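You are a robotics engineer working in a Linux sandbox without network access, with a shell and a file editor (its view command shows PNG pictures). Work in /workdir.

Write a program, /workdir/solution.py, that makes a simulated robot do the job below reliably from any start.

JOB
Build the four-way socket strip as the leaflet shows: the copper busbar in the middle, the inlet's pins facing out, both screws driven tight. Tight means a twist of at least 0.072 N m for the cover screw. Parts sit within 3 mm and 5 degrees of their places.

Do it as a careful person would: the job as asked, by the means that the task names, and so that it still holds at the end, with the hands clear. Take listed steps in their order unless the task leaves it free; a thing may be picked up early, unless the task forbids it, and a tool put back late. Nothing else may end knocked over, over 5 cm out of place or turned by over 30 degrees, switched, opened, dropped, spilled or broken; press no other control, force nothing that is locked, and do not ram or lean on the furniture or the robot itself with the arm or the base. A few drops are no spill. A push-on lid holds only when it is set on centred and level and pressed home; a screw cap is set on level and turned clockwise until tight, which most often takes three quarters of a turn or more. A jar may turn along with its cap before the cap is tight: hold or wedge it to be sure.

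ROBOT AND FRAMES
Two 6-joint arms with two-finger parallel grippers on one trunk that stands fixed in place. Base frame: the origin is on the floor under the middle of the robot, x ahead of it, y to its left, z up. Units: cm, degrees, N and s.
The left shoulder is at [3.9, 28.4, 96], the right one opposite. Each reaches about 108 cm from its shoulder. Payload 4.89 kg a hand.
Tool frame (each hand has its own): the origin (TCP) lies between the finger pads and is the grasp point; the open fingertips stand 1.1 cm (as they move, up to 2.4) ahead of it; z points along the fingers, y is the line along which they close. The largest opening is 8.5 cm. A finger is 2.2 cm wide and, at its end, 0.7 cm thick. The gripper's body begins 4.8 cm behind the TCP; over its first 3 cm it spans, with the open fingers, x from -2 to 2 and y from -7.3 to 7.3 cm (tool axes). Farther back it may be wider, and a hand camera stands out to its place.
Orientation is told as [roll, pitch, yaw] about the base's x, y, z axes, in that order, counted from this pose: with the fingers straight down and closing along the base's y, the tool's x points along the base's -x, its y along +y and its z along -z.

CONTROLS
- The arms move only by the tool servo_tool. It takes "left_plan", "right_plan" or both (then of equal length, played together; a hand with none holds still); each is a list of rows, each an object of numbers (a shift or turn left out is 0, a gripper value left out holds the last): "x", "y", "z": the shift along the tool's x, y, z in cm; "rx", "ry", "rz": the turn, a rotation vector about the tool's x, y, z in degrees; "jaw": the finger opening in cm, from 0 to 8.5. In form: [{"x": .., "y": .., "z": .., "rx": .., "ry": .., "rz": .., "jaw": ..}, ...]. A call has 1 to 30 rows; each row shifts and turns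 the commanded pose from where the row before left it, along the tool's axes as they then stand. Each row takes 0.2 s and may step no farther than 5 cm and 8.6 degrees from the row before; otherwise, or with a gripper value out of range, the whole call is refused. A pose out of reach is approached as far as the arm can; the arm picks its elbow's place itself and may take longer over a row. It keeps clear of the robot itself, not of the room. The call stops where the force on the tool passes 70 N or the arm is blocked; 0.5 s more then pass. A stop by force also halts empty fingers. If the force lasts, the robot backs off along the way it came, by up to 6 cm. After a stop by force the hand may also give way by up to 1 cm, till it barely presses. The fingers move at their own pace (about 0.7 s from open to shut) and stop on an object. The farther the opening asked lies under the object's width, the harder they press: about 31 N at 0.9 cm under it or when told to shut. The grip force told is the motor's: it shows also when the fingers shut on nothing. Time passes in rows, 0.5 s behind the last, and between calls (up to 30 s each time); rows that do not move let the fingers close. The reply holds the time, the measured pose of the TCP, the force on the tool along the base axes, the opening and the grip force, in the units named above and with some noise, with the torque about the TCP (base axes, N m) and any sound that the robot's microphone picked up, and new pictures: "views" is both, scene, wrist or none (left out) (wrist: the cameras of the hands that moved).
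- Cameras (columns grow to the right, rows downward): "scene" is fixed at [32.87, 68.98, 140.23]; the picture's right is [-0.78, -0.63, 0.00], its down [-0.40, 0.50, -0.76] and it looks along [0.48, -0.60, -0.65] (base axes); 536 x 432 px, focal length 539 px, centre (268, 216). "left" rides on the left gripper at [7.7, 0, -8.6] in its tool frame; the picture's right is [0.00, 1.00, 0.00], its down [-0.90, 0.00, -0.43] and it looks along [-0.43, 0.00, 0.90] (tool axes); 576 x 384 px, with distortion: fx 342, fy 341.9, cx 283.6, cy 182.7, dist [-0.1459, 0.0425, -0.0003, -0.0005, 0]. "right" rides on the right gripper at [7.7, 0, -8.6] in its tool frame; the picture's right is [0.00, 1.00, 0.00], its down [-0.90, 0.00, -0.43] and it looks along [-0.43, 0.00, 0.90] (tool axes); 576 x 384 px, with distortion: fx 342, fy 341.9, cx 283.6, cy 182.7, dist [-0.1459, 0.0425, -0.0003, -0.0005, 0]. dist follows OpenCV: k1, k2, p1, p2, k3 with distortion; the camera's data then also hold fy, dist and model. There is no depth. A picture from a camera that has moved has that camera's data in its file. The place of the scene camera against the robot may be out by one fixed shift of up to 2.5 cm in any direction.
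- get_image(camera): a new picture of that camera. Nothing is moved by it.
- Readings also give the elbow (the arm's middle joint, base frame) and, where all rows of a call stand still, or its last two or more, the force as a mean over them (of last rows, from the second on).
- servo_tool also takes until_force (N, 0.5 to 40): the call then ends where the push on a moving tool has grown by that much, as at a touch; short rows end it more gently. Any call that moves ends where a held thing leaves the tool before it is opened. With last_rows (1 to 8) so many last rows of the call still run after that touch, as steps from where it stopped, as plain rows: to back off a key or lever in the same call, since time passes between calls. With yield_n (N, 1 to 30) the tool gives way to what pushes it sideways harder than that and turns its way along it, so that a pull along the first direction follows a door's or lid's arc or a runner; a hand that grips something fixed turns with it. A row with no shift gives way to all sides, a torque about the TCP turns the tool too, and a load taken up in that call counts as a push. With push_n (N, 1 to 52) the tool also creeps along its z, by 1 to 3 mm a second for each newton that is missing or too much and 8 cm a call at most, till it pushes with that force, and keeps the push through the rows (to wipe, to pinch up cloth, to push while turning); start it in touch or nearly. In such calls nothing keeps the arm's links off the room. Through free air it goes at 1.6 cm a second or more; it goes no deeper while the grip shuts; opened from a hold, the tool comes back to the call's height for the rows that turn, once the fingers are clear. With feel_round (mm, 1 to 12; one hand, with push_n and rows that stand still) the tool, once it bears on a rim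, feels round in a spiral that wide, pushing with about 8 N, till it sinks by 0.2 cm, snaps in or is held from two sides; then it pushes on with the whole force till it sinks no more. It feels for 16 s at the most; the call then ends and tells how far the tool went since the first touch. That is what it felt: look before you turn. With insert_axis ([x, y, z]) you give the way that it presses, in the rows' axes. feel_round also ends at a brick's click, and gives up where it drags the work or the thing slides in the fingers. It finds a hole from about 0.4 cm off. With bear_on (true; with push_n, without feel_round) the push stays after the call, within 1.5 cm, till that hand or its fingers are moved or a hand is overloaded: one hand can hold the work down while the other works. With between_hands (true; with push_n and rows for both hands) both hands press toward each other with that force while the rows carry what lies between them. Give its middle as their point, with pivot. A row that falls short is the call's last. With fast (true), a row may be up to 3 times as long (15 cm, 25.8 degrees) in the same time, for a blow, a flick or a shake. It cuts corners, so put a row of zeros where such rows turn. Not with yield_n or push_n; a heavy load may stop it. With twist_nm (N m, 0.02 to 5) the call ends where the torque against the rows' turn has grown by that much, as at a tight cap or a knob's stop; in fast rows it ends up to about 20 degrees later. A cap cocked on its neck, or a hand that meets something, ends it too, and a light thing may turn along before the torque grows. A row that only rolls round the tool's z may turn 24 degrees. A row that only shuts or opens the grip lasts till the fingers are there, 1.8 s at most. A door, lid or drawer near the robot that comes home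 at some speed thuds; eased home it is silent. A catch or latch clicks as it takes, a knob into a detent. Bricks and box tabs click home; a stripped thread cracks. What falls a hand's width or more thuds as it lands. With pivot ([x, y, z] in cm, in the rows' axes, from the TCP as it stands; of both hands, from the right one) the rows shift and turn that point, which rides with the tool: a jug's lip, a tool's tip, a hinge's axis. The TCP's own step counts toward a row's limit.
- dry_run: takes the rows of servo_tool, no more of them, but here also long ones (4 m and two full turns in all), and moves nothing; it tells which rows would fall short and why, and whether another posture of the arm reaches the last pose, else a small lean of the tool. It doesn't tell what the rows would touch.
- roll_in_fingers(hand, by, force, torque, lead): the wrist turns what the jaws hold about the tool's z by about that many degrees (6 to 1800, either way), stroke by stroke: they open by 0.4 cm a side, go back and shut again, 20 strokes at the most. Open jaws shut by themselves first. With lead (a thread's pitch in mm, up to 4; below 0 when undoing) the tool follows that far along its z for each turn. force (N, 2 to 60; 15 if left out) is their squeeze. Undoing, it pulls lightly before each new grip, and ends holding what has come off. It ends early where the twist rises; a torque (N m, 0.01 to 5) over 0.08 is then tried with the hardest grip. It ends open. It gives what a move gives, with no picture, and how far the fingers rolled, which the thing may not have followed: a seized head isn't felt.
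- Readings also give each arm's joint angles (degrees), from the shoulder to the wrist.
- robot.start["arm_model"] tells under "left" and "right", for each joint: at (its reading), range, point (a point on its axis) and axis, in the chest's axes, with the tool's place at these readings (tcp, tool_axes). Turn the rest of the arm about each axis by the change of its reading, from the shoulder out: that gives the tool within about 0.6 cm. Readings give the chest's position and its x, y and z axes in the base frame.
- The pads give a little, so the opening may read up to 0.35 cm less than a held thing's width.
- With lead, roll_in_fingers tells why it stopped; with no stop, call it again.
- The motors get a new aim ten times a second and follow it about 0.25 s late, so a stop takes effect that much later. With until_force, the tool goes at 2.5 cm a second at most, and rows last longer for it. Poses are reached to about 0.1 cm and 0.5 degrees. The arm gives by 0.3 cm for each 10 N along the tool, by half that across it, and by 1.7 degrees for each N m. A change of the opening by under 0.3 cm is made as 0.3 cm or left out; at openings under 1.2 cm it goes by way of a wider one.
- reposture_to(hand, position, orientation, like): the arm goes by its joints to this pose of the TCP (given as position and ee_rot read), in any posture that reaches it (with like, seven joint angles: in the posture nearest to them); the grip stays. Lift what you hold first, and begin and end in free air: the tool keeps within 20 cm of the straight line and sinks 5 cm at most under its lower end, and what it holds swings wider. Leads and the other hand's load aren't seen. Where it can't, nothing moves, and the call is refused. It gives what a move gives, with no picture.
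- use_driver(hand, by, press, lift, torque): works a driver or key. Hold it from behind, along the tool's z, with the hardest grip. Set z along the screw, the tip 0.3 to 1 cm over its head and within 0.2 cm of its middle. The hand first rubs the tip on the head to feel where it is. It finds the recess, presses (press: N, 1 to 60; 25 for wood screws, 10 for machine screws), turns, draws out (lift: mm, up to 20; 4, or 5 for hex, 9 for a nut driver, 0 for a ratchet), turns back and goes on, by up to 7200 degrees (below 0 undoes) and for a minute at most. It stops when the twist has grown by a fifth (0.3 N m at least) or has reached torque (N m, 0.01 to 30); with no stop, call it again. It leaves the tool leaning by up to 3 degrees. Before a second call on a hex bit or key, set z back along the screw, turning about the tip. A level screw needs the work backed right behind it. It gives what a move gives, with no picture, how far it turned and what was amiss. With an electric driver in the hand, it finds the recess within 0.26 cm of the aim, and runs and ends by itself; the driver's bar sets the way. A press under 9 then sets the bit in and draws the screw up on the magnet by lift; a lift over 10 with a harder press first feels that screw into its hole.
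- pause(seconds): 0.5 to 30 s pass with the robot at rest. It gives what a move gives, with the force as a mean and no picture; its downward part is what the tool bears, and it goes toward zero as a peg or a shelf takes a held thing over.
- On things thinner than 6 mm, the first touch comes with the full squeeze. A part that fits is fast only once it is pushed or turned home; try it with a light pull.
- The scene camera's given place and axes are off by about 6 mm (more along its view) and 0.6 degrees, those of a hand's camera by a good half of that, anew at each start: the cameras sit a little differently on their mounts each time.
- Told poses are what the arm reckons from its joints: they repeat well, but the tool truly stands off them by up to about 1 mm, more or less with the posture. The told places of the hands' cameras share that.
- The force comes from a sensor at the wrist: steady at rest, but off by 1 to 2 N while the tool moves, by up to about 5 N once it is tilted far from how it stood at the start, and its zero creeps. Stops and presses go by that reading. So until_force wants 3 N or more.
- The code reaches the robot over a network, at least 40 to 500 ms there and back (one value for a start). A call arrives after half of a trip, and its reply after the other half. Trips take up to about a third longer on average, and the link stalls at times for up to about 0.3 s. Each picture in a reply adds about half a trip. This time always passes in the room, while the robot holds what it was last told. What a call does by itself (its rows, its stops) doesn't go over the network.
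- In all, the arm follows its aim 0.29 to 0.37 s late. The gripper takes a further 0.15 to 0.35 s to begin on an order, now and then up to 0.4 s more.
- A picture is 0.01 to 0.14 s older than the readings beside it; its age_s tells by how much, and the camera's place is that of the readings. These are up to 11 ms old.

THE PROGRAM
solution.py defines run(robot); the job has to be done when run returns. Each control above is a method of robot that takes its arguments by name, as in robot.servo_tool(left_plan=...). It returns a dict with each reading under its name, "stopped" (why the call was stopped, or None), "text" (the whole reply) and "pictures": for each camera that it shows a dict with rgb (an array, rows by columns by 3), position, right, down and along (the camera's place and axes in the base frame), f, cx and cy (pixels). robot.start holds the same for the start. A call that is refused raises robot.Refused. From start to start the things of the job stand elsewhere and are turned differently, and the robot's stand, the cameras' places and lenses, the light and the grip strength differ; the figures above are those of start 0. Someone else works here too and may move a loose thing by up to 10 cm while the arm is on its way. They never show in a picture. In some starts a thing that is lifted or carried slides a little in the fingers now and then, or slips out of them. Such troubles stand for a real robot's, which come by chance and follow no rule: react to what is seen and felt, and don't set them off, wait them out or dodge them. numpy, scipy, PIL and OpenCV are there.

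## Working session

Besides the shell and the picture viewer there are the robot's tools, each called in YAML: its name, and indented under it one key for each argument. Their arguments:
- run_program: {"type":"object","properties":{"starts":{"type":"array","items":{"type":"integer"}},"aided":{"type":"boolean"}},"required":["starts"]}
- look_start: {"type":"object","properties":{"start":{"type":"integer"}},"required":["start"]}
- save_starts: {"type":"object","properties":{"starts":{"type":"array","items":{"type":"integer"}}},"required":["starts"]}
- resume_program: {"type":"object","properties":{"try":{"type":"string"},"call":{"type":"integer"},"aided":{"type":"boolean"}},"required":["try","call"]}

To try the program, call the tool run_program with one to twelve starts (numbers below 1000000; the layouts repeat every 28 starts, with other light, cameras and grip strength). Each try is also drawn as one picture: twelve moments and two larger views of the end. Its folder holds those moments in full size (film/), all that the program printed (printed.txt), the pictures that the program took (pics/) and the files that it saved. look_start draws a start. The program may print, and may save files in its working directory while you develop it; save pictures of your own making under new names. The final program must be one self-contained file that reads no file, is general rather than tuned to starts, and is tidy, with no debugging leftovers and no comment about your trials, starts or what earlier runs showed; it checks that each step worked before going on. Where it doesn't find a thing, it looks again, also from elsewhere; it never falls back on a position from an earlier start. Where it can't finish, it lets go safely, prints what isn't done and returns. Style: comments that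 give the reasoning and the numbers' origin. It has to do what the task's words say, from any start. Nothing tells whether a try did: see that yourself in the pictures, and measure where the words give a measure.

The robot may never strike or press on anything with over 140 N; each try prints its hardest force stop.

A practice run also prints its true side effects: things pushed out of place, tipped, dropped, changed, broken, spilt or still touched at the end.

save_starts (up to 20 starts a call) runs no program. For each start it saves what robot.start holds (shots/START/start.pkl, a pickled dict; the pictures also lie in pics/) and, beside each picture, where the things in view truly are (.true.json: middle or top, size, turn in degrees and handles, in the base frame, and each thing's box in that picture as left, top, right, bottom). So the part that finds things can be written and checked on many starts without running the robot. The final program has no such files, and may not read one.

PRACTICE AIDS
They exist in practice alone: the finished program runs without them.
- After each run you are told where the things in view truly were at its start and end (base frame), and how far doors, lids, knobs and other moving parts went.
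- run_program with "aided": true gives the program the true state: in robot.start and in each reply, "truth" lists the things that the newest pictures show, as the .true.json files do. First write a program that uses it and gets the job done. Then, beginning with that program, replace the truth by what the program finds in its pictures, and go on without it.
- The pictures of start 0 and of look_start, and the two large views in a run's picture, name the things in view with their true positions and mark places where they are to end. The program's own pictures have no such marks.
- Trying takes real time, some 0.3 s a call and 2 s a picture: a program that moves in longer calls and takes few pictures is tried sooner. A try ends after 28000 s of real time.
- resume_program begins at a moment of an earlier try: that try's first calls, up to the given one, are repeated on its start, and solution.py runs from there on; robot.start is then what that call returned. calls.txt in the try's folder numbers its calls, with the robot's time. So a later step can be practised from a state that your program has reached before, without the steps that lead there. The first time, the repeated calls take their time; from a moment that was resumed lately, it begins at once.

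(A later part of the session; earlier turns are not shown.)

```bash
cd /workdir && wc -l src/*.py dev/devtail.py && cat src/10_geometry.py src/20_shapes.py src/30_kinds.py
```

```text
    99 src/10_geometry.py
   143 src/20_shapes.py
   121 src/30_kinds.py
   352 src/40_views.py
   170 src/50_hands.py
   252 src/60_bench.py
   105 src/70_grasps.py
   309 src/80_worker.py
   306 src/90_job.py
    86 dev/devtail.py
  1943 total
import functools
import itertools
import math
from typing import NamedTuple

import cv2
import numpy as np
from scipy import ndimage
from scipy.spatial import ConvexHull, KDTree
from scipy.spatial.transform import Rotation

# ---------------------------------------------------------------------------------------------
# Poses: 4 x 4 matrices, lengths in cm, angles in degrees
# ---------------------------------------------------------------------------------------------

AXES = X, Y, UP = np.eye(3)
FINGERS_DOWN = np.diag([-1.0, 1.0, -1.0, 1.0])  # the tool's axes at roll = pitch = yaw = 0


def pose(shift=(0, 0, 0), turn=(0, 0, 0)):
    """The pose with this origin and this rotation vector."""
    T = np.eye(4)
    T[:3, :3] = cv2.Rodrigues(np.radians(np.array(turn, float)))[0]
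    T[:3, 3] = shift
    return T


def flat(x, y, z, yaw=0.0):
    return pose((x, y, z), (0, 0, yaw))


def framed(x, y, z, origin):
    """The pose with these axes, made exactly square."""
    T = pose(origin)
    left, _, right = np.linalg.svd(np.c_[x, y, z])
    T[:3, :3] = left @ right
    return T


def inverse(T):
    undone = np.eye(4)
    undone[:3, :3] = T[:3, :3].T
    undone[:3, 3] = -T[:3, :3].T @ T[:3, 3]
    return undone


def apply(T, points):
    return np.asarray(points, float) @ T[:3, :3].T + T[:3, 3]


def shifted(T, by):
    """T moved along the axes of the frame that it is given in."""
    return pose(by) @ T


def raised(T, by):
    return shifted(T, by * UP)


def turned(T, turn, about):
    """T turned by a rotation vector about a point, both in the frame that it is given in."""
    return pose(about, turn) @ pose(-np.asarray(about)) @ T


def on_the_way(start, goal, count):
    """That many poses on the straight way after `start`, up to `goal`."""
    turn, shift = rotvec(inverse(start) @ goal), goal[:3, 3] - start[:3, 3]
    return [shifted(start @ pose(turn=turn * k / count), shift * k / count) for k in range(1, count + 1)]


def rotvec(T):
    return Rotation.from_matrix(T[:3, :3]).as_rotvec(degrees=True)


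def yaw_of(T):
    return math.degrees(math.atan2(T[1, 0], T[0, 0]))


def wrap(angle, period=360.0):
    return (angle + period / 2) % period - period / 2


def length(v):
    return np.linalg.norm(v, axis=-1)


def unit(v):
    v = np.asarray(v, float)
    return v / np.maximum(length(v), 1e-9)[..., None]


def angle_between(a, b):
    return math.degrees(math.acos(np.clip(unit(a) @ unit(b), -1, 1)))


def turn_between(a, b):
    """The shortest rotation vector that takes direction a to direction b."""
    axis = np.cross(a, b)
    return angle_between(a, b) * (unit(axis) if length(axis) > 1e-6 else X)


# ---------------------------------------------------------------------------------------------
# Colours
# ---------------------------------------------------------------------------------------------

# A colour is told relative to the bench's green mat around it, which cancels the light and the
# camera's cast: (log red/green, log blue/green, log brightness). Each paint is a line through
# this space, measured from faces in shadow to faces in glare, and a tolerance of its hue.
PAINTS = {
    "mat": (0.07, [(0, 0, -0.7), (0, 0, 0.1), (0.04, 0.02, 0.3)]),
    "black": (0.09, [(0, 0, -1.0), (-0.05, -0.02, -1.5), (0.07, 0.05, -1.9), (0.1, 0.05, -1.1), (0.35, 0.16, -0.9),
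                     (0.35, 0.16, -0.1)]),
    "grey": (0.06, [(0.25, 0.15, -0.7), (0.31, 0.2, -0.2), (0.32, 0.18, 0.6)]),
    "white": (0.07, [(0.22, 0.12, -0.1), (0.33, 0.16, 0.6), (0.33, 0.14, 1.2)]),
    "steel": (0.07, [(0.2, 0.09, -0.5), (0.25, 0.12, 0.2), (0.33, 0.15, 0.8)]),
    "cream": (0.06, [(0.3, -0.05, -0.3), (0.35, -0.03, 0.2), (0.44, 0.01, 0.65), (0.41, 0.03, 1.0)]),
    "brass": (0.11, [(0.85, -1.15, -1.1), (0.75, -0.75, -0.7), (0.35, -0.65, -0.6), (0.55, -0.45, 0.2),
                     (0.4, -0.27, 0.8)]),
    "copper": (0.10, [(1.2, -0.6, -1.1), (0.68, -0.43, -0.9), (0.95, -0.3, -0.1), (0.72, -0.15, 0.3),
                      (0.6, -0.12, 0.7)]),
    "wood": (0.10, [(0.6, -0.5, -1.5), (0.95, -0.3, -0.7), (0.75, -0.14, -0.2), (0.62, -0.04, 0.05),
                    (0.6, -0.12, -0.5), (0.65, -0.2, -1.0)]),
    "red": (0.15, [(1.9, 0, -1.4), (1.4, -0.04, -0.8), (1.8, 0.05, -0.2), (1.3, 0.11, 0.25), (1.0, 0.1, 0.45)]),
    "orange": (0.12, [(1.0, -1.4, -0.6), (0.91, -1.15, 0.15), (0.85, -0.7, 0.45), (0.75, -0.42, 0.65)]),
    "yellow": (0.15, [(0.62, -2.0, -0.9), (0.62, -1.7, -0.1), (0.55, -0.7, 0.55)]),
    "blue": (0.14, [(-0.45, 0.62, -1.1), (-0.45, 0.65, -0.5), (-0.2, 0.62, 0.15), (0, 0.52, 0.5)]),
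    "green": (0.12, [(-0.95, -0.53, -1.1), (-0.85, -0.52, -0.55), (-0.5, -0.38, -0.05), (-0.3, -0.25, 0.2)]),
}
PAINT_NUMBER = {name: number for number, name in enumerate(PAINTS)}
COLOUR_LOW, COLOUR_STEP, COLOUR_CELLS = np.array([-1.3, -2.2, -2.0]), np.array([0.04, 0.04, 0.1]), (88, 80, 34)


def paint_table():
    """How well each cell of the colour space goes with each paint, from 0 to 1."""
    cells = COLOUR_LOW + COLOUR_STEP * np.indices(COLOUR_CELLS).reshape(3, -1).T
    table = []
    for hue_tolerance, line in PAINTS.values():
        scale = 1 / np.array([hue_tolerance, hue_tolerance, 0.15])
        nearest = np.inf
        for a, b in zip(line * scale, line[1:] * scale):
            along = np.clip((cells * scale - a) @ (b - a) / length(b - a) ** 2, 0, 1)
            nearest = np.minimum(nearest, length(cells * scale - a - along[:, None] * (b - a)))
        table.append(1 / (1 + (nearest / 1.6) ** 4))
    return np.array(table, np.float32)


PAINT_TABLE = paint_table()


# ---------------------------------------------------------------------------------------------
# Shapes, built of upright prisms
# ---------------------------------------------------------------------------------------------


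def oblong(sx, sy, x=0.0, y=0.0):
    return np.array([[-sx, -sy], [sx, -sy], [sx, sy], [-sx, sy]]) / 2 + (x, y)


def disc(diameter, x=0.0, y=0.0, corners=20):
    angle = (np.arange(corners) + 0.5) * 2 * np.pi / corners
    return diameter / 2 * np.c_[np.cos(angle), np.sin(angle)] + (x, y)


def sides(outline):
    """Start, end and outward normal of each side of an anticlockwise outline."""
    ends = np.roll(outline, -1, axis=0)
    along = unit(ends - outline)
    return list(zip(outline, ends, np.c_[along[:, 1], -along[:, 0], np.zeros(len(along))]))


class Solid:
    """A body of prisms, each (outline, height of foot, height of top, ...)."""

    def __init__(self, prisms):
        self.planes, self.corners = [], []
        for outline, foot, top, *_ in prisms:
            normals = np.array([normal for _, _, normal in sides(outline)])
            self.planes.append((np.vstack([normals, UP, -UP]),
                                np.r_[(normals[:, :2] * outline).sum(1), top, -foot]))
            self.corners.append(np.array([[*corner, z] for z in (foot, top) for corner in outline]))
        self.hull = np.vstack(self.corners)
        self.middle = (self.hull.min(0) + self.hull.max(0)) / 2
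        self.radius = length(self.hull - self.middle).max()

    def contains(self, points):
        return np.any([(points @ normals.T < offsets).all(1) for normals, offsets in self.planes], axis=0)

    def hides(self, points, eye):
        """Which lines of sight from `points` to `eye` pass through the body."""
        hidden = np.zeros(len(points), bool)
        sight = unit(eye - points)
        near = np.flatnonzero(length(np.cross(self.middle - points, sight)) < self.radius)
        for normals, offsets in self.planes if len(near) else ():
            gap = offsets - 0.02 - points[near] @ normals.T
            rate = (eye - points[near]) @ normals.T + 1e-12
            enter = np.where(rate < 0, gap / rate, 0).max(1)
            leave = np.where(rate > 0, gap / rate, 1).min(1)
            hidden[near] |= np.maximum(enter, 0) < np.minimum(leave, 1)
        return hidden


class Shape(Solid):
    """A painted body with points along its edges. A hole is (outline, height of its rim)."""

    SPACING = 0.1
    ROUNDING = 0.07  # radius of the moulded edges

    def __init__(self, prisms, holes=()):
        super().__init__(prisms)
        self.prisms, self.holes, edges = prisms, holes, []
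        for outline, foot, top, paint in prisms:
            walls = sides(outline)
            for k, (a, b, out) in enumerate(walls):
                edges += self._edge([*a, top], [*b, top], out, UP, paint)
                edges += self._edge([*a, foot], [*b, foot], out, -UP, paint)
                edges += self._edge([*a, foot], [*a, top], out, walls[k - 1][2], paint, smooth=len(walls) > 8)
        for outline, rim in holes:
            for a, b, out in sides(outline):
                edges += self._edge([*a, rim], [*b, rim], UP, UP, prisms[0][3], brighter=out)
        edges = np.array(edges)
        points, _, face1, face2, brighter = np.split(edges[:, :15], 5, axis=1)
        # Where two prisms join, an edge of one is no edge of the whole; nor is the rim of a filled hole.
        edges = edges[~self.contains(points + 0.02 * face1 - 0.01 * face2 - 0.1 * brighter)
                      & ~self.contains(points + 0.02 * face2 - 0.01 * face1)]
        self.points, self.tangents, self.face1, self.face2, self.brighter = np.split(edges[:, :15], 5, axis=1)
        self.smooth, self.paint = edges[:, 15] > 0, edges[:, 16].astype(int)
        self.rank = np.arange(len(edges)) * 0.618034 % 1  # thins the points out evenly from afar

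    def _edge(self, a, b, face1, face2, paint, smooth=False, brighter=(0, 0, 0)):
        a, b = np.array(a, float), np.array(b, float)
        count = max(1, round(length(b - a) / self.SPACING))
        rest = np.r_[unit(b - a), face1, face2, brighter, smooth, PAINT_NUMBER[paint]]
        return [np.r_[a + (k + 0.5) / count * (b - a), rest] for k in range(count)]

    def facing(self, eye, share):
        """That share of the edge points which face `eye`, and which of them lie on an outline."""
        sight = eye - self.points
        front1, front2 = (sight * self.face1).sum(1) > 0, (sight * self.face2).sum(1) > 0
        outline = front1 != front2
        index = np.flatnonzero(np.where(self.smooth, outline, front1 | front2) & (self.rank < share))
        index = index[~self.hides(self.points[index], eye)]
        return index, outline[index]


# ---------------------------------------------------------------------------------------------
# The things of the job. Sizes were measured in close-up pictures; the origin is the middle of
# the foot, and x runs along the strip, away from the inlet.
# ---------------------------------------------------------------------------------------------


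def handle(size, x, z, turn=(0, 0, 0)):
    """A box by which a thing may be gripped: its pose, in which y is the closing line, and size."""
    return pose((x, 0, z), turn), np.array(size, float)


def mark(x, y, z, left, right):
    """A spot that differs in colour from the places at these two y beside it."""
    return [(x, y, z), (x, left, z), (x, right, z)]


class Kind(Shape):
    """A sort of thing.

    period:  the turn about its z after which it is the same again
    lies_on: the sides on which it can lie, the usual one first
    handles: where it may be gripped, best first; by default its first prism, either way
    marks:   small features that tell which way round it is, where its outline hardly does
    """

    def __init__(self, name, prisms, holes=(), period=180, lies_on=(-UP,), handles=None, marks=()):
        super().__init__(prisms, holes)
        self.name, self.period, self.marks = name, period, np.array(marks)
        self.paints = sorted({PAINT_NUMBER[paint] for _, _, top, paint in prisms if top >= prisms[0][2]})
        sx, sy, sz = np.ptp(self.corners[0], axis=0)
        self.handles = handles or [handle((sx, sy, sz), 0, sz / 2), handle((sy, sx, sz), 0, sz / 2, 90 * UP)]
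        self.rests = [self._resting_on(side) for side in lies_on]

    def alike(self, T):
        """All poses in which it looks as it does at T."""
        return [T @ flat(0, 0, 0, yaw) for yaw in range(0, 360, self.period)]

    def _resting_on(self, side):
        """Its pose over the origin when it lies on the stable face nearest to that side."""
        faces = ConvexHull(self.hull).equations
        depth = faces[:, :3] @ self.middle + faces[:, 3]
        under = self.middle - depth[:, None] * faces[:, :3]
        stable = faces[(under @ faces[:, :3].T + faces[:, 3] < 0.02).all(1), :3]
        T = pose(turn=turn_between(stable[np.argmax(stable @ side)], -UP))
        return shifted(T, -np.r_[apply(T, self.middle)[:2], apply(T, self.hull)[:, 2].min()])


@functools.cache
def assembled(kind, parts):
    """That kind with parts standing in it, each (kind, x, y, z, yaw), as one shape."""
    prisms, holes = list(kind.prisms), list(kind.holes)
    for part, x, y, z, yaw in parts:
        turn = flat(0, 0, 0, yaw)[:2, :2].T
        prisms += [(outline @ turn + (x, y), foot + z, top + z, paint) for outline, foot, top, paint in part.prisms]
        holes += [(outline @ turn + (x, y), rim + z) for outline, rim in part.holes]
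    prisms.sort(key=lambda prism: -np.ptp(prism[0], axis=0).prod() * (prism[2] - prism[1]))
    return Kind(kind.name, prisms, holes, kind.period) if parts else kind


SOCKETS = (-1.8, 2.6, 7.0, 11.4)
SCREW_HOLES = (-6.2, 14.8)
RACK_GROOVES = (-3.6, 0, 3.6)
PLATE_TOP, POCKET_FLOOR, RECESS_FLOOR = 1.0, 0.4, 2.0
COVER_SEAT, STRIP_TOP = 0.7, 3.7
BLOCK_FLOOR, BLOCK_TOP = 0.8, 5.2
SCREW_SHAFT, SCREW_LENGTH = 2.0, 2.32
FOOT_OR_SIDE = (-UP, X, Y)
CONTACTS = (-6.6, -2.2, 2.2, 6.6)  # along a busbar

BASE = Kind(
    "base", [(oblong(32, 5.4), 0, PLATE_TOP, "grey")] + [(disc(1.2, x), PLATE_TOP, 3.4, "grey") for x in SCREW_HOLES],
    [(outline, PLATE_TOP) for outline in
     [oblong(1.66, 2.86, -15), oblong(1.46, 1.26, -12.2, 1.3), oblong(1.46, 1.66, -12.2, -1.3),
      oblong(2.26, 3.06, -9.2), disc(1.26, -6.2, -1.7)]
     + [oblong(14.26, 0.66, 4.8, y) for y in (-1.4, 0, 1.4)]
     + [oblong(3.06, 0.36, x, y) for x in SOCKETS for y in (-2.2, 2.2)]]
    + [(disc(0.44, x), 3.4) for x in SCREW_HOLES],
    period=360, handles=[handle((3, 5.4, 1), x, 0.5) for x in (0, -3, 3, -6, 6)])
COPPER, BRASS = [Kind(  # its marks are the dark slots in the tops of its contacts
    f"{metal} busbar", [(oblong(14.2, 0.22), 0, 1.6, metal)] + [(oblong(1, 0.6, x), 0, 1.6, metal) for x in CONTACTS],
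    lies_on=(-UP, Y), marks=[mark(x, 0, 1.6, -0.2, 0.2) for x in CONTACTS],
    handles=([handle((2.4, 0.22, 1.6), x, 0.8) for x in (0, -4.4, 4.4)]
             + [handle((1.6, 1.6, 0.6), x, 0.8, 90 * X) for x in (-6.3, 6.3)]))
    for metal in ("copper", "brass")]
INSERT = Kind(
    "insert", [(oblong(4, 4.7), 1.8, 2.3, "black")] + [(oblong(3, 0.3, 0, y), 0, 1.8, "black") for y in (-2.2, 2.2)],
    [(oblong(2.66, 3.06), 2.3)] + [(oblong(0.7, 0.22, 0, y), RECESS_FLOOR) for y in (-1.1, 0, 1.1)],
    lies_on=(*FOOT_OR_SIDE, UP), handles=[handle((3, 4.7, 2.3), 0, 1.15), handle((4.7, 4, 0.5), 0, 2.05, 90 * UP)])
SHUTTER = Kind("shutter", [(oblong(2.6, 3), 0, 0.95, "red")], lies_on=FOOT_OR_SIDE)
SURGE_BLOCK = Kind("surge block", [(oblong(1.4, 1.2), 0, 2.2, "blue")], lies_on=FOOT_OR_SIDE)
CUTOUT = Kind("cutout", [(oblong(1.4, 1.6), 0, 2.6, "cream"), (disc(0.7), 2.6, 3.7, "red")], lies_on=FOOT_OR_SIDE)
LENS = Kind("pilot lens", [(disc(1.2), 0, 2.3, "green"), (disc(0.76), 2.3, 3.35, "green")], period=18, lies_on=(-UP, X),
            handles=[handle((1.2, 1.2, 2.3), 0, 1.15, yaw * UP) for yaw in range(0, 180, 18)])
ROCKER = Kind("rocker", [(oblong(2.2, 3), 0, 3.2, "black"), (oblong(1.65, 2.4), 3.2, 3.45, "black"),
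                         (oblong(1.65, 2.4), 3.45, 3.75, "orange")], lies_on=(*FOOT_OR_SIDE, UP))
INLET = Kind(  # its pins are on the -x face; its marks are the three brass tabs on top, which lie toward +x
    "inlet", [(oblong(1.6, 2.8), 0, 2.4, "black")], period=360, lies_on=(*FOOT_OR_SIDE, -X, -Y, UP),
    marks=[mark(0.35, y, 2.4, y - 0.37, y + 0.37) for y in (-0.75, 0, 0.75)])
COVER = Kind(
    "cover", [(oblong(32.5, 5.9), 0, 3, "white")],
    [(outline, 3) for outline in [oblong(2.3, 3.08, -9.2), disc(0.86, -12.2, -1.3), disc(0.92, -6.2, -1.7)]
     + [disc(0.52, x) for x in SCREW_HOLES] + [oblong(0.77, 0.28, x, y) for x in SOCKETS for y in (-1.1, 0, 1.1)]],
    period=360, lies_on=(-UP, Y, -Y),
    handles=([handle((3, 5.9, 3), x, 1.5) for x in (0, -4, 4, -8, 8)]
             + [handle((3, 3, 5.9), x, 1.5, 90 * X) for x in (-4, 4)]))
SCREW = Kind(  # the origin is its tip; its marks lie across its bright head, which is twice as wide as the shaft
    "screw", [(disc(0.8), SCREW_SHAFT, SCREW_LENGTH, "steel"), (disc(0.4), 0, SCREW_SHAFT, "steel")],
    period=18, lies_on=(X,), handles=[handle((0.8, 0.85, 0.32), 0, 2.16, yaw * UP) for yaw in range(0, 180, 18)],
    marks=[mark(x, y, 2.16, -0.75, 0.75) for x, y in ((0.3, -0.27), (0.4, 0), (0.3, 0.27))])
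DRIVER = Kind(  # the origin is its tip
    "screwdriver", [(disc(2.64, corners=6), 8.7, 13.9, "yellow"), (disc(1.9), 6.9, 8.1, "black"),
                    (disc(0.5), 0.3, 6.9, "steel")],
    period=60, lies_on=(X,),
    handles=[handle((1.3, 2.22, 5.4), 0, 11.4, yaw * UP) for yaw in (30, 90, 150)]
    + [handle((0.6, 2.56, 5.4), 0, 11.4)])
DRIVER_BLOCK = Kind("screwdriver's block", [(oblong(7, 7), 0, BLOCK_TOP, "wood")], [(disc(0.56), BLOCK_TOP)],
                    period=90)
SCREW_BLOCK = Kind("screw block", [(oblong(9, 5), 0, 1.2, "wood")], [(disc(0.45, x), 1.2) for x in (-2.25, 2.25)])
RACK = Kind("busbar rack", [(oblong(16.5, 10), 0, 1, "wood")], [(oblong(14.3, 0.66, 0, y), 1) for y in RACK_GROOVES])
```

```bash
cd /workdir && cat src/40_views.py
```

```text
# ---------------------------------------------------------------------------------------------
# Seeing: models are laid over the hand cameras' pictures and pulled onto the edges there
# ---------------------------------------------------------------------------------------------

# Spreads (shifts, then turns) by which a fit may move a thing.
ON_BENCH = (1, 1, 0.005, 0.01, 0.01, 20)
ANY_POSE = (1, 1, 1, 15, 15, 20)


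def tip_reach(opening):
    """How far the fingertips stand ahead of the TCP; they swing on links 5.7 cm long."""
    return 2.4 - 5.7 + math.sqrt(5.7 ** 2 - ((opening - 1.3) / 2) ** 2)


def finger_boxes(opening, margin=0.0):
    """Pads, their backings, knuckles and links in the tool frame, as the other hand sees them."""
    tip = tip_reach(opening)
    boxes = [(2.2, 0, 0.7, 3.75, 0), (1.6, 0.7, 1.35, 3.75, 0.55), (3, 0, 3.3, 6, 3.7), (4, 1, 3.9, 11, 5.6)]
    return [(oblong(width + 2 * margin, outer - inner + 2 * margin, 0, side * (opening + inner + outer) / 2),
             tip - back - margin, tip - front + margin)
            for width, inner, outer, back, front in boxes for side in (-1, 1)]


class View:
    """A picture of a hand's camera.

    The camera's place is reckoned from the tool's, so that the two share their errors.
    """

    def __init__(self, picture, hand):
        self.picture, self.hand, self.tool = picture, hand, hand.pose
        self.fingers = Solid(finger_boxes(hand.opening + 0.3, 0.15) + [(oblong(4.4, 9), -9, -4.4)])
        self.image = cv2.GaussianBlur(picture["rgb"].astype(np.float32), (0, 0), 0.7)
        self.height, self.width = self.image.shape[:2]
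        self.colours = self._colour_cells()

    def _colour_cells(self):
        red, green, blue = np.moveaxis(np.log(self.image + 8), 2, 0)
        colour = np.dstack([red - green, blue - green, (red + green + blue) / 3])
        mat = (colour[..., 0] < -0.2) & (colour[..., 1] < 0.1) & (green > 3.6)
        usual = np.median(colour[mat], axis=0) if mat.sum() > 500 else np.array([-0.35, -0.14, 4.5])
        mat &= (np.abs(colour - usual) < (0.15, 0.1, 0.8)).all(2)
        # Shadows and glare change slowly over the bench, so the mat's brightness is taken locally.
        sums = cv2.blur(np.dstack([mat * (colour[..., 2] - usual[2]), mat]), (121, 121))
        colour -= usual
        colour[..., 2] -= sums[..., 0] / (sums[..., 1] + 0.02)
        cell = np.round((colour - COLOUR_LOW) / COLOUR_STEP).astype(int)
        return np.ravel_multi_index(np.moveaxis(cell, 2, 0), COLOUR_CELLS, mode="clip").astype(np.int32)

    @property
    def camera(self):
        return self.tool @ self.hand.mount

    def pixels(self, points):
        seen = apply(inverse(self.camera), points)
        x, y = np.moveaxis(seen[..., :2] / np.maximum(seen[..., 2:], 0.1), -1, 0)
        k1, k2, p1, p2, k3 = self.picture["dist"]
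        r = np.minimum(x * x + y * y, 2.0)  # the lens model only holds as far as the corners
        radial = 1 + r * (k1 + r * (k2 + r * k3))
        u = x * radial + 2 * p1 * x * y + p2 * (r + 2 * x * x)
        v = y * radial + 2 * p2 * x * y + p1 * (r + 2 * y * y)
        return np.stack([self.picture["f"] * u + self.picture["cx"], self.picture["fy"] * v + self.picture["cy"]], -1)

    def shows(self, points, others=()):
        """Which points lie in the picture with neither the fingers nor `others` in front."""
        pixels = self.pixels(points)
        shown = ((pixels > 4) & (pixels < (self.width - 5, self.height - 5))).all(1)
        for solid, T in [(self.fingers, self.tool), *others]:
            back = inverse(T)
            shown[shown] = ~solid.hides(apply(back, points[shown]), apply(back, self.camera[:3, 3]))
        return shown

    def covered_by(self, others):
        """Mask of the pixels that belong to these things, with a seam of 2 pixels."""
        mask = np.zeros((self.height, self.width), np.uint8)
        for solid, T in others:
            for corners in solid.corners:
                a, b = np.split(apply(T, corners), 2)
                for part in np.linspace(0, 0.75, 4):  # in pieces, since the lens bends long edges
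                    ring = np.vstack([c + share * (np.roll(c, 1, 0) - c) for c in (a, b) for share in (part, part + 0.25)])
                    cv2.fillConvexPoly(mask, cv2.convexHull(np.round(self.pixels(ring)).astype(np.int32)), 1)
        return cv2.dilate(mask, np.ones((5, 5), np.uint8)) > 0

    def paint_at(self, pixels, paint):
        u, v = np.moveaxis(np.round(pixels).astype(int), -1, 0)
        return PAINT_TABLE[paint, self.colours[np.clip(v, 0, self.height - 1), np.clip(u, 0, self.width - 1)]]

    def shades_at(self, pixels):
        """The logarithms of red, green and blue at a table of pixels."""
        return np.log(cv2.remap(self.image, pixels.astype(np.float32), None, cv2.INTER_LINEAR) + 8)


class Edges:
    """The edge points of a shape that one view shows, about three pixels apart."""

    def __init__(self, view, shape, T, others=()):
        self.view, self.shape = view, shape
        eye = apply(inverse(T), view.camera[:3, 3])
        self.pixels_per_cm = view.picture["f"] / length(eye - shape.middle)
        index, outline = shape.facing(eye, self.pixels_per_cm * shape.SPACING / 2.5)
        shown = view.shows(apply(T, shape.points[index]), others)
        self.index, self.outline = index[shown], outline[shown]

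    def match(self, T, reach, by_paint=False):
        """Seeks each point's edge up to `reach` pixels across it.

        By paint, only the outline is sought, as the place where the thing's colour ends: that is
        coarse, but is not led astray by other edges. Returns the points, the pixels that each moves
        across its edge per cm of shift, the pixels that it has to move, and how sure that is.
        """
        view, shape, index = self.view, self.shape, self.index
        points = apply(T, shape.points[index])
        at = view.pixels(points)
        rates = np.stack([view.pixels(points + 0.01 * axis) - at for axis in AXES], -1) / 0.01 @ T[:3, :3]
        along = unit(np.einsum("npk,nk->np", rates, shape.tangents[index]))
        across = np.c_[-along[:, 1], along[:, 0]]
        rate = np.einsum("npk,np->nk", rates, across)
        outward = np.where(self.outline[:, None], (shape.face1 + shape.face2)[index], shape.brighter[index])
        side = np.sign((rate * outward).sum(1))[:, None]
        # A rounded edge's outline lies inside that of a sharp one.
        inset = sum(np.abs((rate * face[index]).sum(1)) for face in (shape.face1, shape.face2)) - length(rate)
        at = at - (shape.ROUNDING * inset * (self.outline & ~shape.smooth[index]))[:, None] * side * across
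        steps = np.arange(-reach - 1, reach + 1.1, 0.5)
        lines = at[:, None] + steps[:, None] * across[:, None]
        lines = np.stack([lines + k * along[:, None] for k in (-1, 0, 1)]).astype(np.float32)
        paint = shape.paint[index, None]
        self.painted = view.paint_at(at[:, None] - side[..., None] * across[:, None] * [[0.8], [1.6], [2.6]], paint).max(1)
        if by_paint:
            profile = ndimage.gaussian_filter1d(view.paint_at(lines, paint).mean(0), 1.5, axis=1)
            slope = np.maximum(-side * (profile[:, 2:] - profile[:, :-2]), 0) * self.outline[:, None] * 50
        else:
            profile = sum(cv2.remap(view.image, line, None, cv2.INTER_CUBIC) for line in lines) / 3
            change = profile[:, 2:] - profile[:, :-2]
            hole = (side != 0) & ~self.outline[:, None]  # a hole is darker than its rim
            slope = np.where(hole, np.maximum(side * change.sum(2) / math.sqrt(3), 0), length(change))
        before, slope, after, steps = slope[:, :-2], slope[:, 1:-1], slope[:, 2:], steps[2:-2]
        peak = (slope >= before) & (slope > after)
        best = np.arange(len(index)), np.argmax(peak * np.sqrt(slope) * np.exp(-0.5 * (steps / reach) ** 2), axis=1)
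        between = 0.5 * (before - after)[best] / np.minimum((before - 2 * slope + after)[best], -1e-6)
        sure = peak[best] * np.clip((slope[best] - 2) / 8, 0, 1)  # the grain makes slopes of about 2
        return points, rate @ T[:3, :3].T, steps[best[1]] + 0.5 * np.clip(between, -1, 1), sure


def pose_rates(points, rate, frame):
    """Pixels per cm and per degree when the points shift and turn in the given frame."""
    turn = np.radians(np.cross(points - frame[:3, 3], rate))
    return np.hstack([rate @ frame[:3, :3], turn @ frame[:3, :3]])


def robust_step(rates, misses, sure, reach, spread, so_far, worth=150):
    """Least squares that discounts stray edges and holds the sum of the steps to `spread`."""
    stiffness = 1 / np.square(spread)
    sure = sure * min(1, worth / len(sure))  # neighbouring points err alike, so more tell no more
    step = np.zeros(len(spread))
    for _ in range(5):
        weight = sure / (1 + ((misses - rates @ step) / (0.25 * reach)) ** 2)
        step = np.linalg.solve(rates.T @ (rates * weight[:, None]) + np.diag(stiffness),
                               rates.T @ (weight * misses) - stiffness * so_far)
    return step


def fit(shape, T, views, spread=ON_BENCH, others=(), doubt=0.0, frame=None):
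    """The pose near T in which the shape lies on the pictures' edges, and how well, from 0 to 1.

    `doubt` is how many cm T may be off. `spread` is told in `frame`, or about the shape's middle.
    """
    frame = pose(apply(T, shape.middle)) if frame is None else frame
    rounds = [(doubt * share, True) for share in (1, 1, 0.6, 0.4) if doubt]
    rounds += [(0.15, False), (0.1, False), (0, False), (0, False)]
    so_far, edges = np.zeros(6), []
    for number, (slack, by_paint) in enumerate(rounds):
        if number % 2 == 0:
            edges = [e for e in (Edges(view, shape, T, others) for view in views) if len(e.index) > 8]
        if not edges:
            return T, 0.0
        reach = max(2, min(25, round(slack * max(e.pixels_per_cm for e in edges))))
        points, rate, misses, sure = map(np.concatenate, zip(*[e.match(T, reach, by_paint) for e in edges]))
        step = robust_step(pose_rates(points, rate, frame), misses, sure, reach, spread, so_far)
        T = frame @ pose(step[:3], step[3:]) @ inverse(frame) @ T
        frame = frame @ pose(step[:3])
        so_far += step
    outline = np.concatenate([e.outline for e in edges])
    found = sure / (1 + (misses / np.maximum(0.9, 0.045 * length(rate))) ** 4)
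    painted = np.concatenate([e.painted for e in edges])
    return T, float(np.average(np.where(outline, found * painted, found), weights=np.where(outline, 1, 0.5)))


def fit_in_jaws(shape, T, view, others, pads):
    """Like `fit` for a held thing, which is squared by the `pads` and can only be off along their x.

    Seen from so near, a dark thing's colours tell little, so it is judged by the share of those
    edges that a slide would have moved.
    """
    fits, slides, spread = [], (0, -0.15, 0.15, -0.3, 0.3), (0.1, 0.05, 0.01, 0.03, 0.05, 0.1)
    if shape is SCREW:  # its head is too short to be squared well, and a slide along its length does no harm
        slides, spread = (0,), (0.02, 0.05, 0.01, 0.03, 0.05, 3)
    for slide in slides:
        found, _ = fit(shape, shifted(T, slide * pads[:3, 0]), [view], spread, others, frame=pads)
        edges = Edges(view, shape, found, others)
        if len(edges.index) > 8:
            _, rate, misses, sure = edges.match(found, 3)
            fits.append((found, np.average(sure * (np.abs(misses) < 1.5), weights=np.abs(rate @ view.camera[:3, 1]))))
    return max(fits + [(T, 0.0)], key=lambda found: found[1] - 0.5 * length((found[0] - T)[:3, 3]))


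def mark_contrast(kind, T, views, others):
    """How plainly a kind's marks show at T: about 0.1 if they are missing, over 0.4 if they are there."""
    contrasts, weights = [0.25], [0.5]  # what is told of marks that are out of sight
    for view in views:
        eye = apply(inverse(T), view.camera[:3, 3])
        facing = T @ flat(0, 0, 0, math.degrees(math.atan2(eye[1], eye[0]))) if kind is SCREW else T
        points = apply(facing, kind.marks)
        pixels = view.pixels(points)
        shades = view.shades_at(pixels)
        sharp = np.clip(length(pixels[:, 1] - pixels[:, 2]) / 2 - 2.5, 0, 1)  # the blur is about three pixels wide
        contrasts += [*length(shades[:, 1:] - shades[:, :1]).min(1)]
        weights += [*sharp * view.shows(points[:, 0], [(kind, facing), *others])]
    return np.average(contrasts, weights=weights)


def find_head(hole, views):
    """Seeks a screw's head over a hole in the cover, as a circle that is darker than the white around it.

    Gives the middle of the head's underside in the hole's frame, and how plainly it shows, from 0 to 1.
    """
    places = np.mgrid[-0.9:0.91:0.06, -0.9:0.91:0.06, -0.2:1.6:0.06].reshape(3, -1).T
    circle, plain = disc(2, corners=24), 0
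    for view in views:
        middles = view.pixels(apply(hole, places))[:, None]
        radius = 0.44 * view.picture["f"] / length((view.camera - hole)[:3, 3])
        inside, outside = (view.shades_at(middles + (radius + step) * circle).mean(2) for step in (-1.5, 1.5))
        plain += np.sqrt(np.clip((outside - inside) / 0.3, 0, 1)).mean(1) / len(views)
    return places[np.argmax(plain)], plain.max()


def right_way_round(kind, T, views, others):
    """T, or the pose with half a turn more on the bench if the marks show clearly better there."""
    other = turned(T, 180 * UP, apply(T, kind.middle))
    if len(kind.marks) and mark_contrast(kind, other, views, others) > mark_contrast(kind, T, views, others) + 0.1:
        return other
    return T


def calibrate(hand, shape, T, views):
    """Corrects the camera's mount so that all views put the shape in one place.

    The arm errs by up to 1 mm with its posture, so each view may shift the shape by that much.
    Returns the place and the share of edges that agree to within a pixel.
    """
    spread = (1, 1, 0.001, 0.01, 0.01, 5) + (0.5, 0.5, 0.8, 0.6, 0.6, 0.6) + (0.15,) * 3 * len(views)
    so_far = np.zeros(len(spread))
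    for reach, by_paint in [(25, True), (20, True), (12, True), (8, True), (5, False), (3, False)] + 3 * [(2, False)]:
        matches = []
        for view, own, shift in zip(views, np.eye(len(views)), so_far[12:].reshape(-1, 3)):
            edges = Edges(view, shape, shifted(T, shift))
            if len(edges.index) > 8:
                points, rate, misses, sure = edges.match(shifted(T, shift), reach, by_paint)
                rates = [pose_rates(points, rate, T), -pose_rates(points, rate, view.camera), np.kron(own, rate)]
                matches.append((np.hstack(rates), misses, sure))
        rates, misses, sure = map(np.concatenate, zip(*matches))
        step = robust_step(rates, misses, sure, reach, spread, so_far, 900)
        T = T @ pose(step[:3], step[3:6])
        hand.mount = hand.mount @ pose(step[6:9], step[9:12])
        so_far += step
    return T, float(np.mean(sure * (np.abs(misses) < 1)))


def grid_over(area, cell):
    return np.stack(np.meshgrid(np.arange(*area[0], cell), np.arange(*area[1], cell), indexing="ij"), -1)


def paint_signs(views, points, paints, others):
    """Each view's sign of these paints at a grid of points; NaN where it shows `others` or nothing."""
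    flat_points = points.reshape(-1, 3)
    signs = np.full((len(views), len(flat_points)), np.nan, np.float32)
    for sign, view in zip(signs, views):
        shown = view.shows(flat_points)
        pixels = view.pixels(flat_points[shown])
        covered = view.covered_by(others)[tuple(np.round(pixels[:, ::-1].T).astype(int))]
        sign[shown] = np.where(covered, np.nan, np.max([view.paint_at(pixels, paint) for paint in paints], axis=0))
    return signs.reshape(-1, *points.shape[:-1])


def likely_places(kind, rest, views, area, floor, others, count):
    """Poses at which the bench, seen from above, shows a patch of that kind's size and colour.

    `floor` gives the height under points, and NaN where nothing can lie.
    """
    size = np.ptp(apply(rest, kind.hull), axis=0)[:2]
    cell = 0.2 if size.min() < 1.5 else 0.3 if size.min() < 5 else 0.5
    grid = grid_over(area, cell)
    level = apply(rest, kind.middle)[2] if kind is SCREW else apply(rest, kind.corners[0])[:, 2].max() - 0.1
    signs = paint_signs(views, np.dstack([grid, np.nan_to_num(floor(grid)) + level]), kind.paints, others)
    # What lies at another height shows at other places from view to view, hence the least sign.
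    mean = np.nansum(signs, 0) / np.maximum(np.isfinite(signs).sum(0), 1)
    patch = (mean + np.nan_to_num(np.fmin.reduce(signs))).astype(np.float32) / 2
    half = int(length(size) / 2 / cell) + 4
    offsets = cell * np.stack(np.mgrid[-half:half + 1, -half:half + 1], -1)
    yaws = np.linspace(0, 180, max(6, int(3 * size.max())), endpoint=False)
    answers = []
    for yaw in yaws:
        outside = (np.abs(offsets @ flat(0, 0, 0, yaw)[:2, :2]) - size / 2).max(2) / cell
        inner, rim = np.clip(0.5 - outside, 0, 1), (outside > 1) & (outside < 3.5)
        answers.append(cv2.filter2D(patch, -1, inner / inner.sum() - 0.7 * rim / rim.sum()))
    answer = np.max(answers, 0) * np.isfinite(floor(grid))
    places = []
    while len(places) < count and answer.max() > 0.08:
        peak = np.unravel_index(np.argmax(answer), answer.shape)
        places.append(flat(*grid[peak], floor(grid[peak]), yaws[np.argmax([a[peak] for a in answers])]))
        answer[(np.abs((grid - grid[peak]) @ places[-1][:2, :2]) < 0.6 * size + 0.6).all(2)] = 0
    return places


def mat_around(footprint, size, views, others):
    """The share of bare mat in what the views show closely around a footprint of that size."""
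    ring = apply(footprint, [(*point, 0) for a, b, _ in sides(oblong(*size + 1.2)) for point in np.linspace(a, b, 6)])
    signs = [view.paint_at(view.pixels(ring), PAINT_NUMBER["mat"])[view.shows(ring, others)] for view in views]
    return np.mean(np.concatenate([[1.0], *signs]) > 0.08)


def judge(kind, T, views, others):
    """A factor on the quality of a fit at a new place: thin evidence and missing marks count against it."""
    shown = sum(view.shows(apply(T, kind.points[::7]), others).mean() for view in views)
    factor = np.interp(shown, (0.3, 1, 2), (0.3, 0.9, 1))
    if len(kind.marks):
        contrasts = (0.25, 0.4, 0.5) if kind is SCREW else (0.1, 0.25, 0.4)
        factor *= np.interp(mark_contrast(kind, T, views, others), contrasts, (0.4, 0.9, 1))
    return factor


def search(kind, rests, views, area, floor, others, count, spread=ON_BENCH):
    """Fits of that kind at its `count` likeliest places for each way to lie, as (quality, pose).

    Unless it is sought on the bench only, just the things of its own colour are masked.
    """
    masked = [(other, T) for other, T in others if spread is ON_BENCH or set(other.paints) & set(kind.paints)]
    fits = []
    for rest in rests:
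        size = np.ptp(apply(rest, kind.hull), axis=0)[:2]
        period = kind.period if abs(rest[2, 2]) > 0.9 else 360
        step = 180 if size.max() > 1.7 * size.min() else 45
        for place in likely_places(kind, rest, views, area, floor, masked, count):
            near = sorted((view for view in views if view.shows(apply(place, [0.5 * UP]), others)[0]),
                          key=lambda view: length(view.camera[:3, 3] - place[:3, 3]))[:3]
            for yaw in range(0, period, step):
                T, quality = fit(kind, place @ flat(0, 0, 0, yaw) @ rest, near, spread, others, doubt=0.8)
                if kind is SCREW and spread is ON_BENCH:  # the edges of the leaflet and of labels look like one
                    quality *= np.interp(mat_around(T @ inverse(rest), size, near, [*others, (kind, T)]), (0.5, 0.85), (0.2, 1))
                fits.append((quality * judge(kind, T, near, others), T))
    return fits
```

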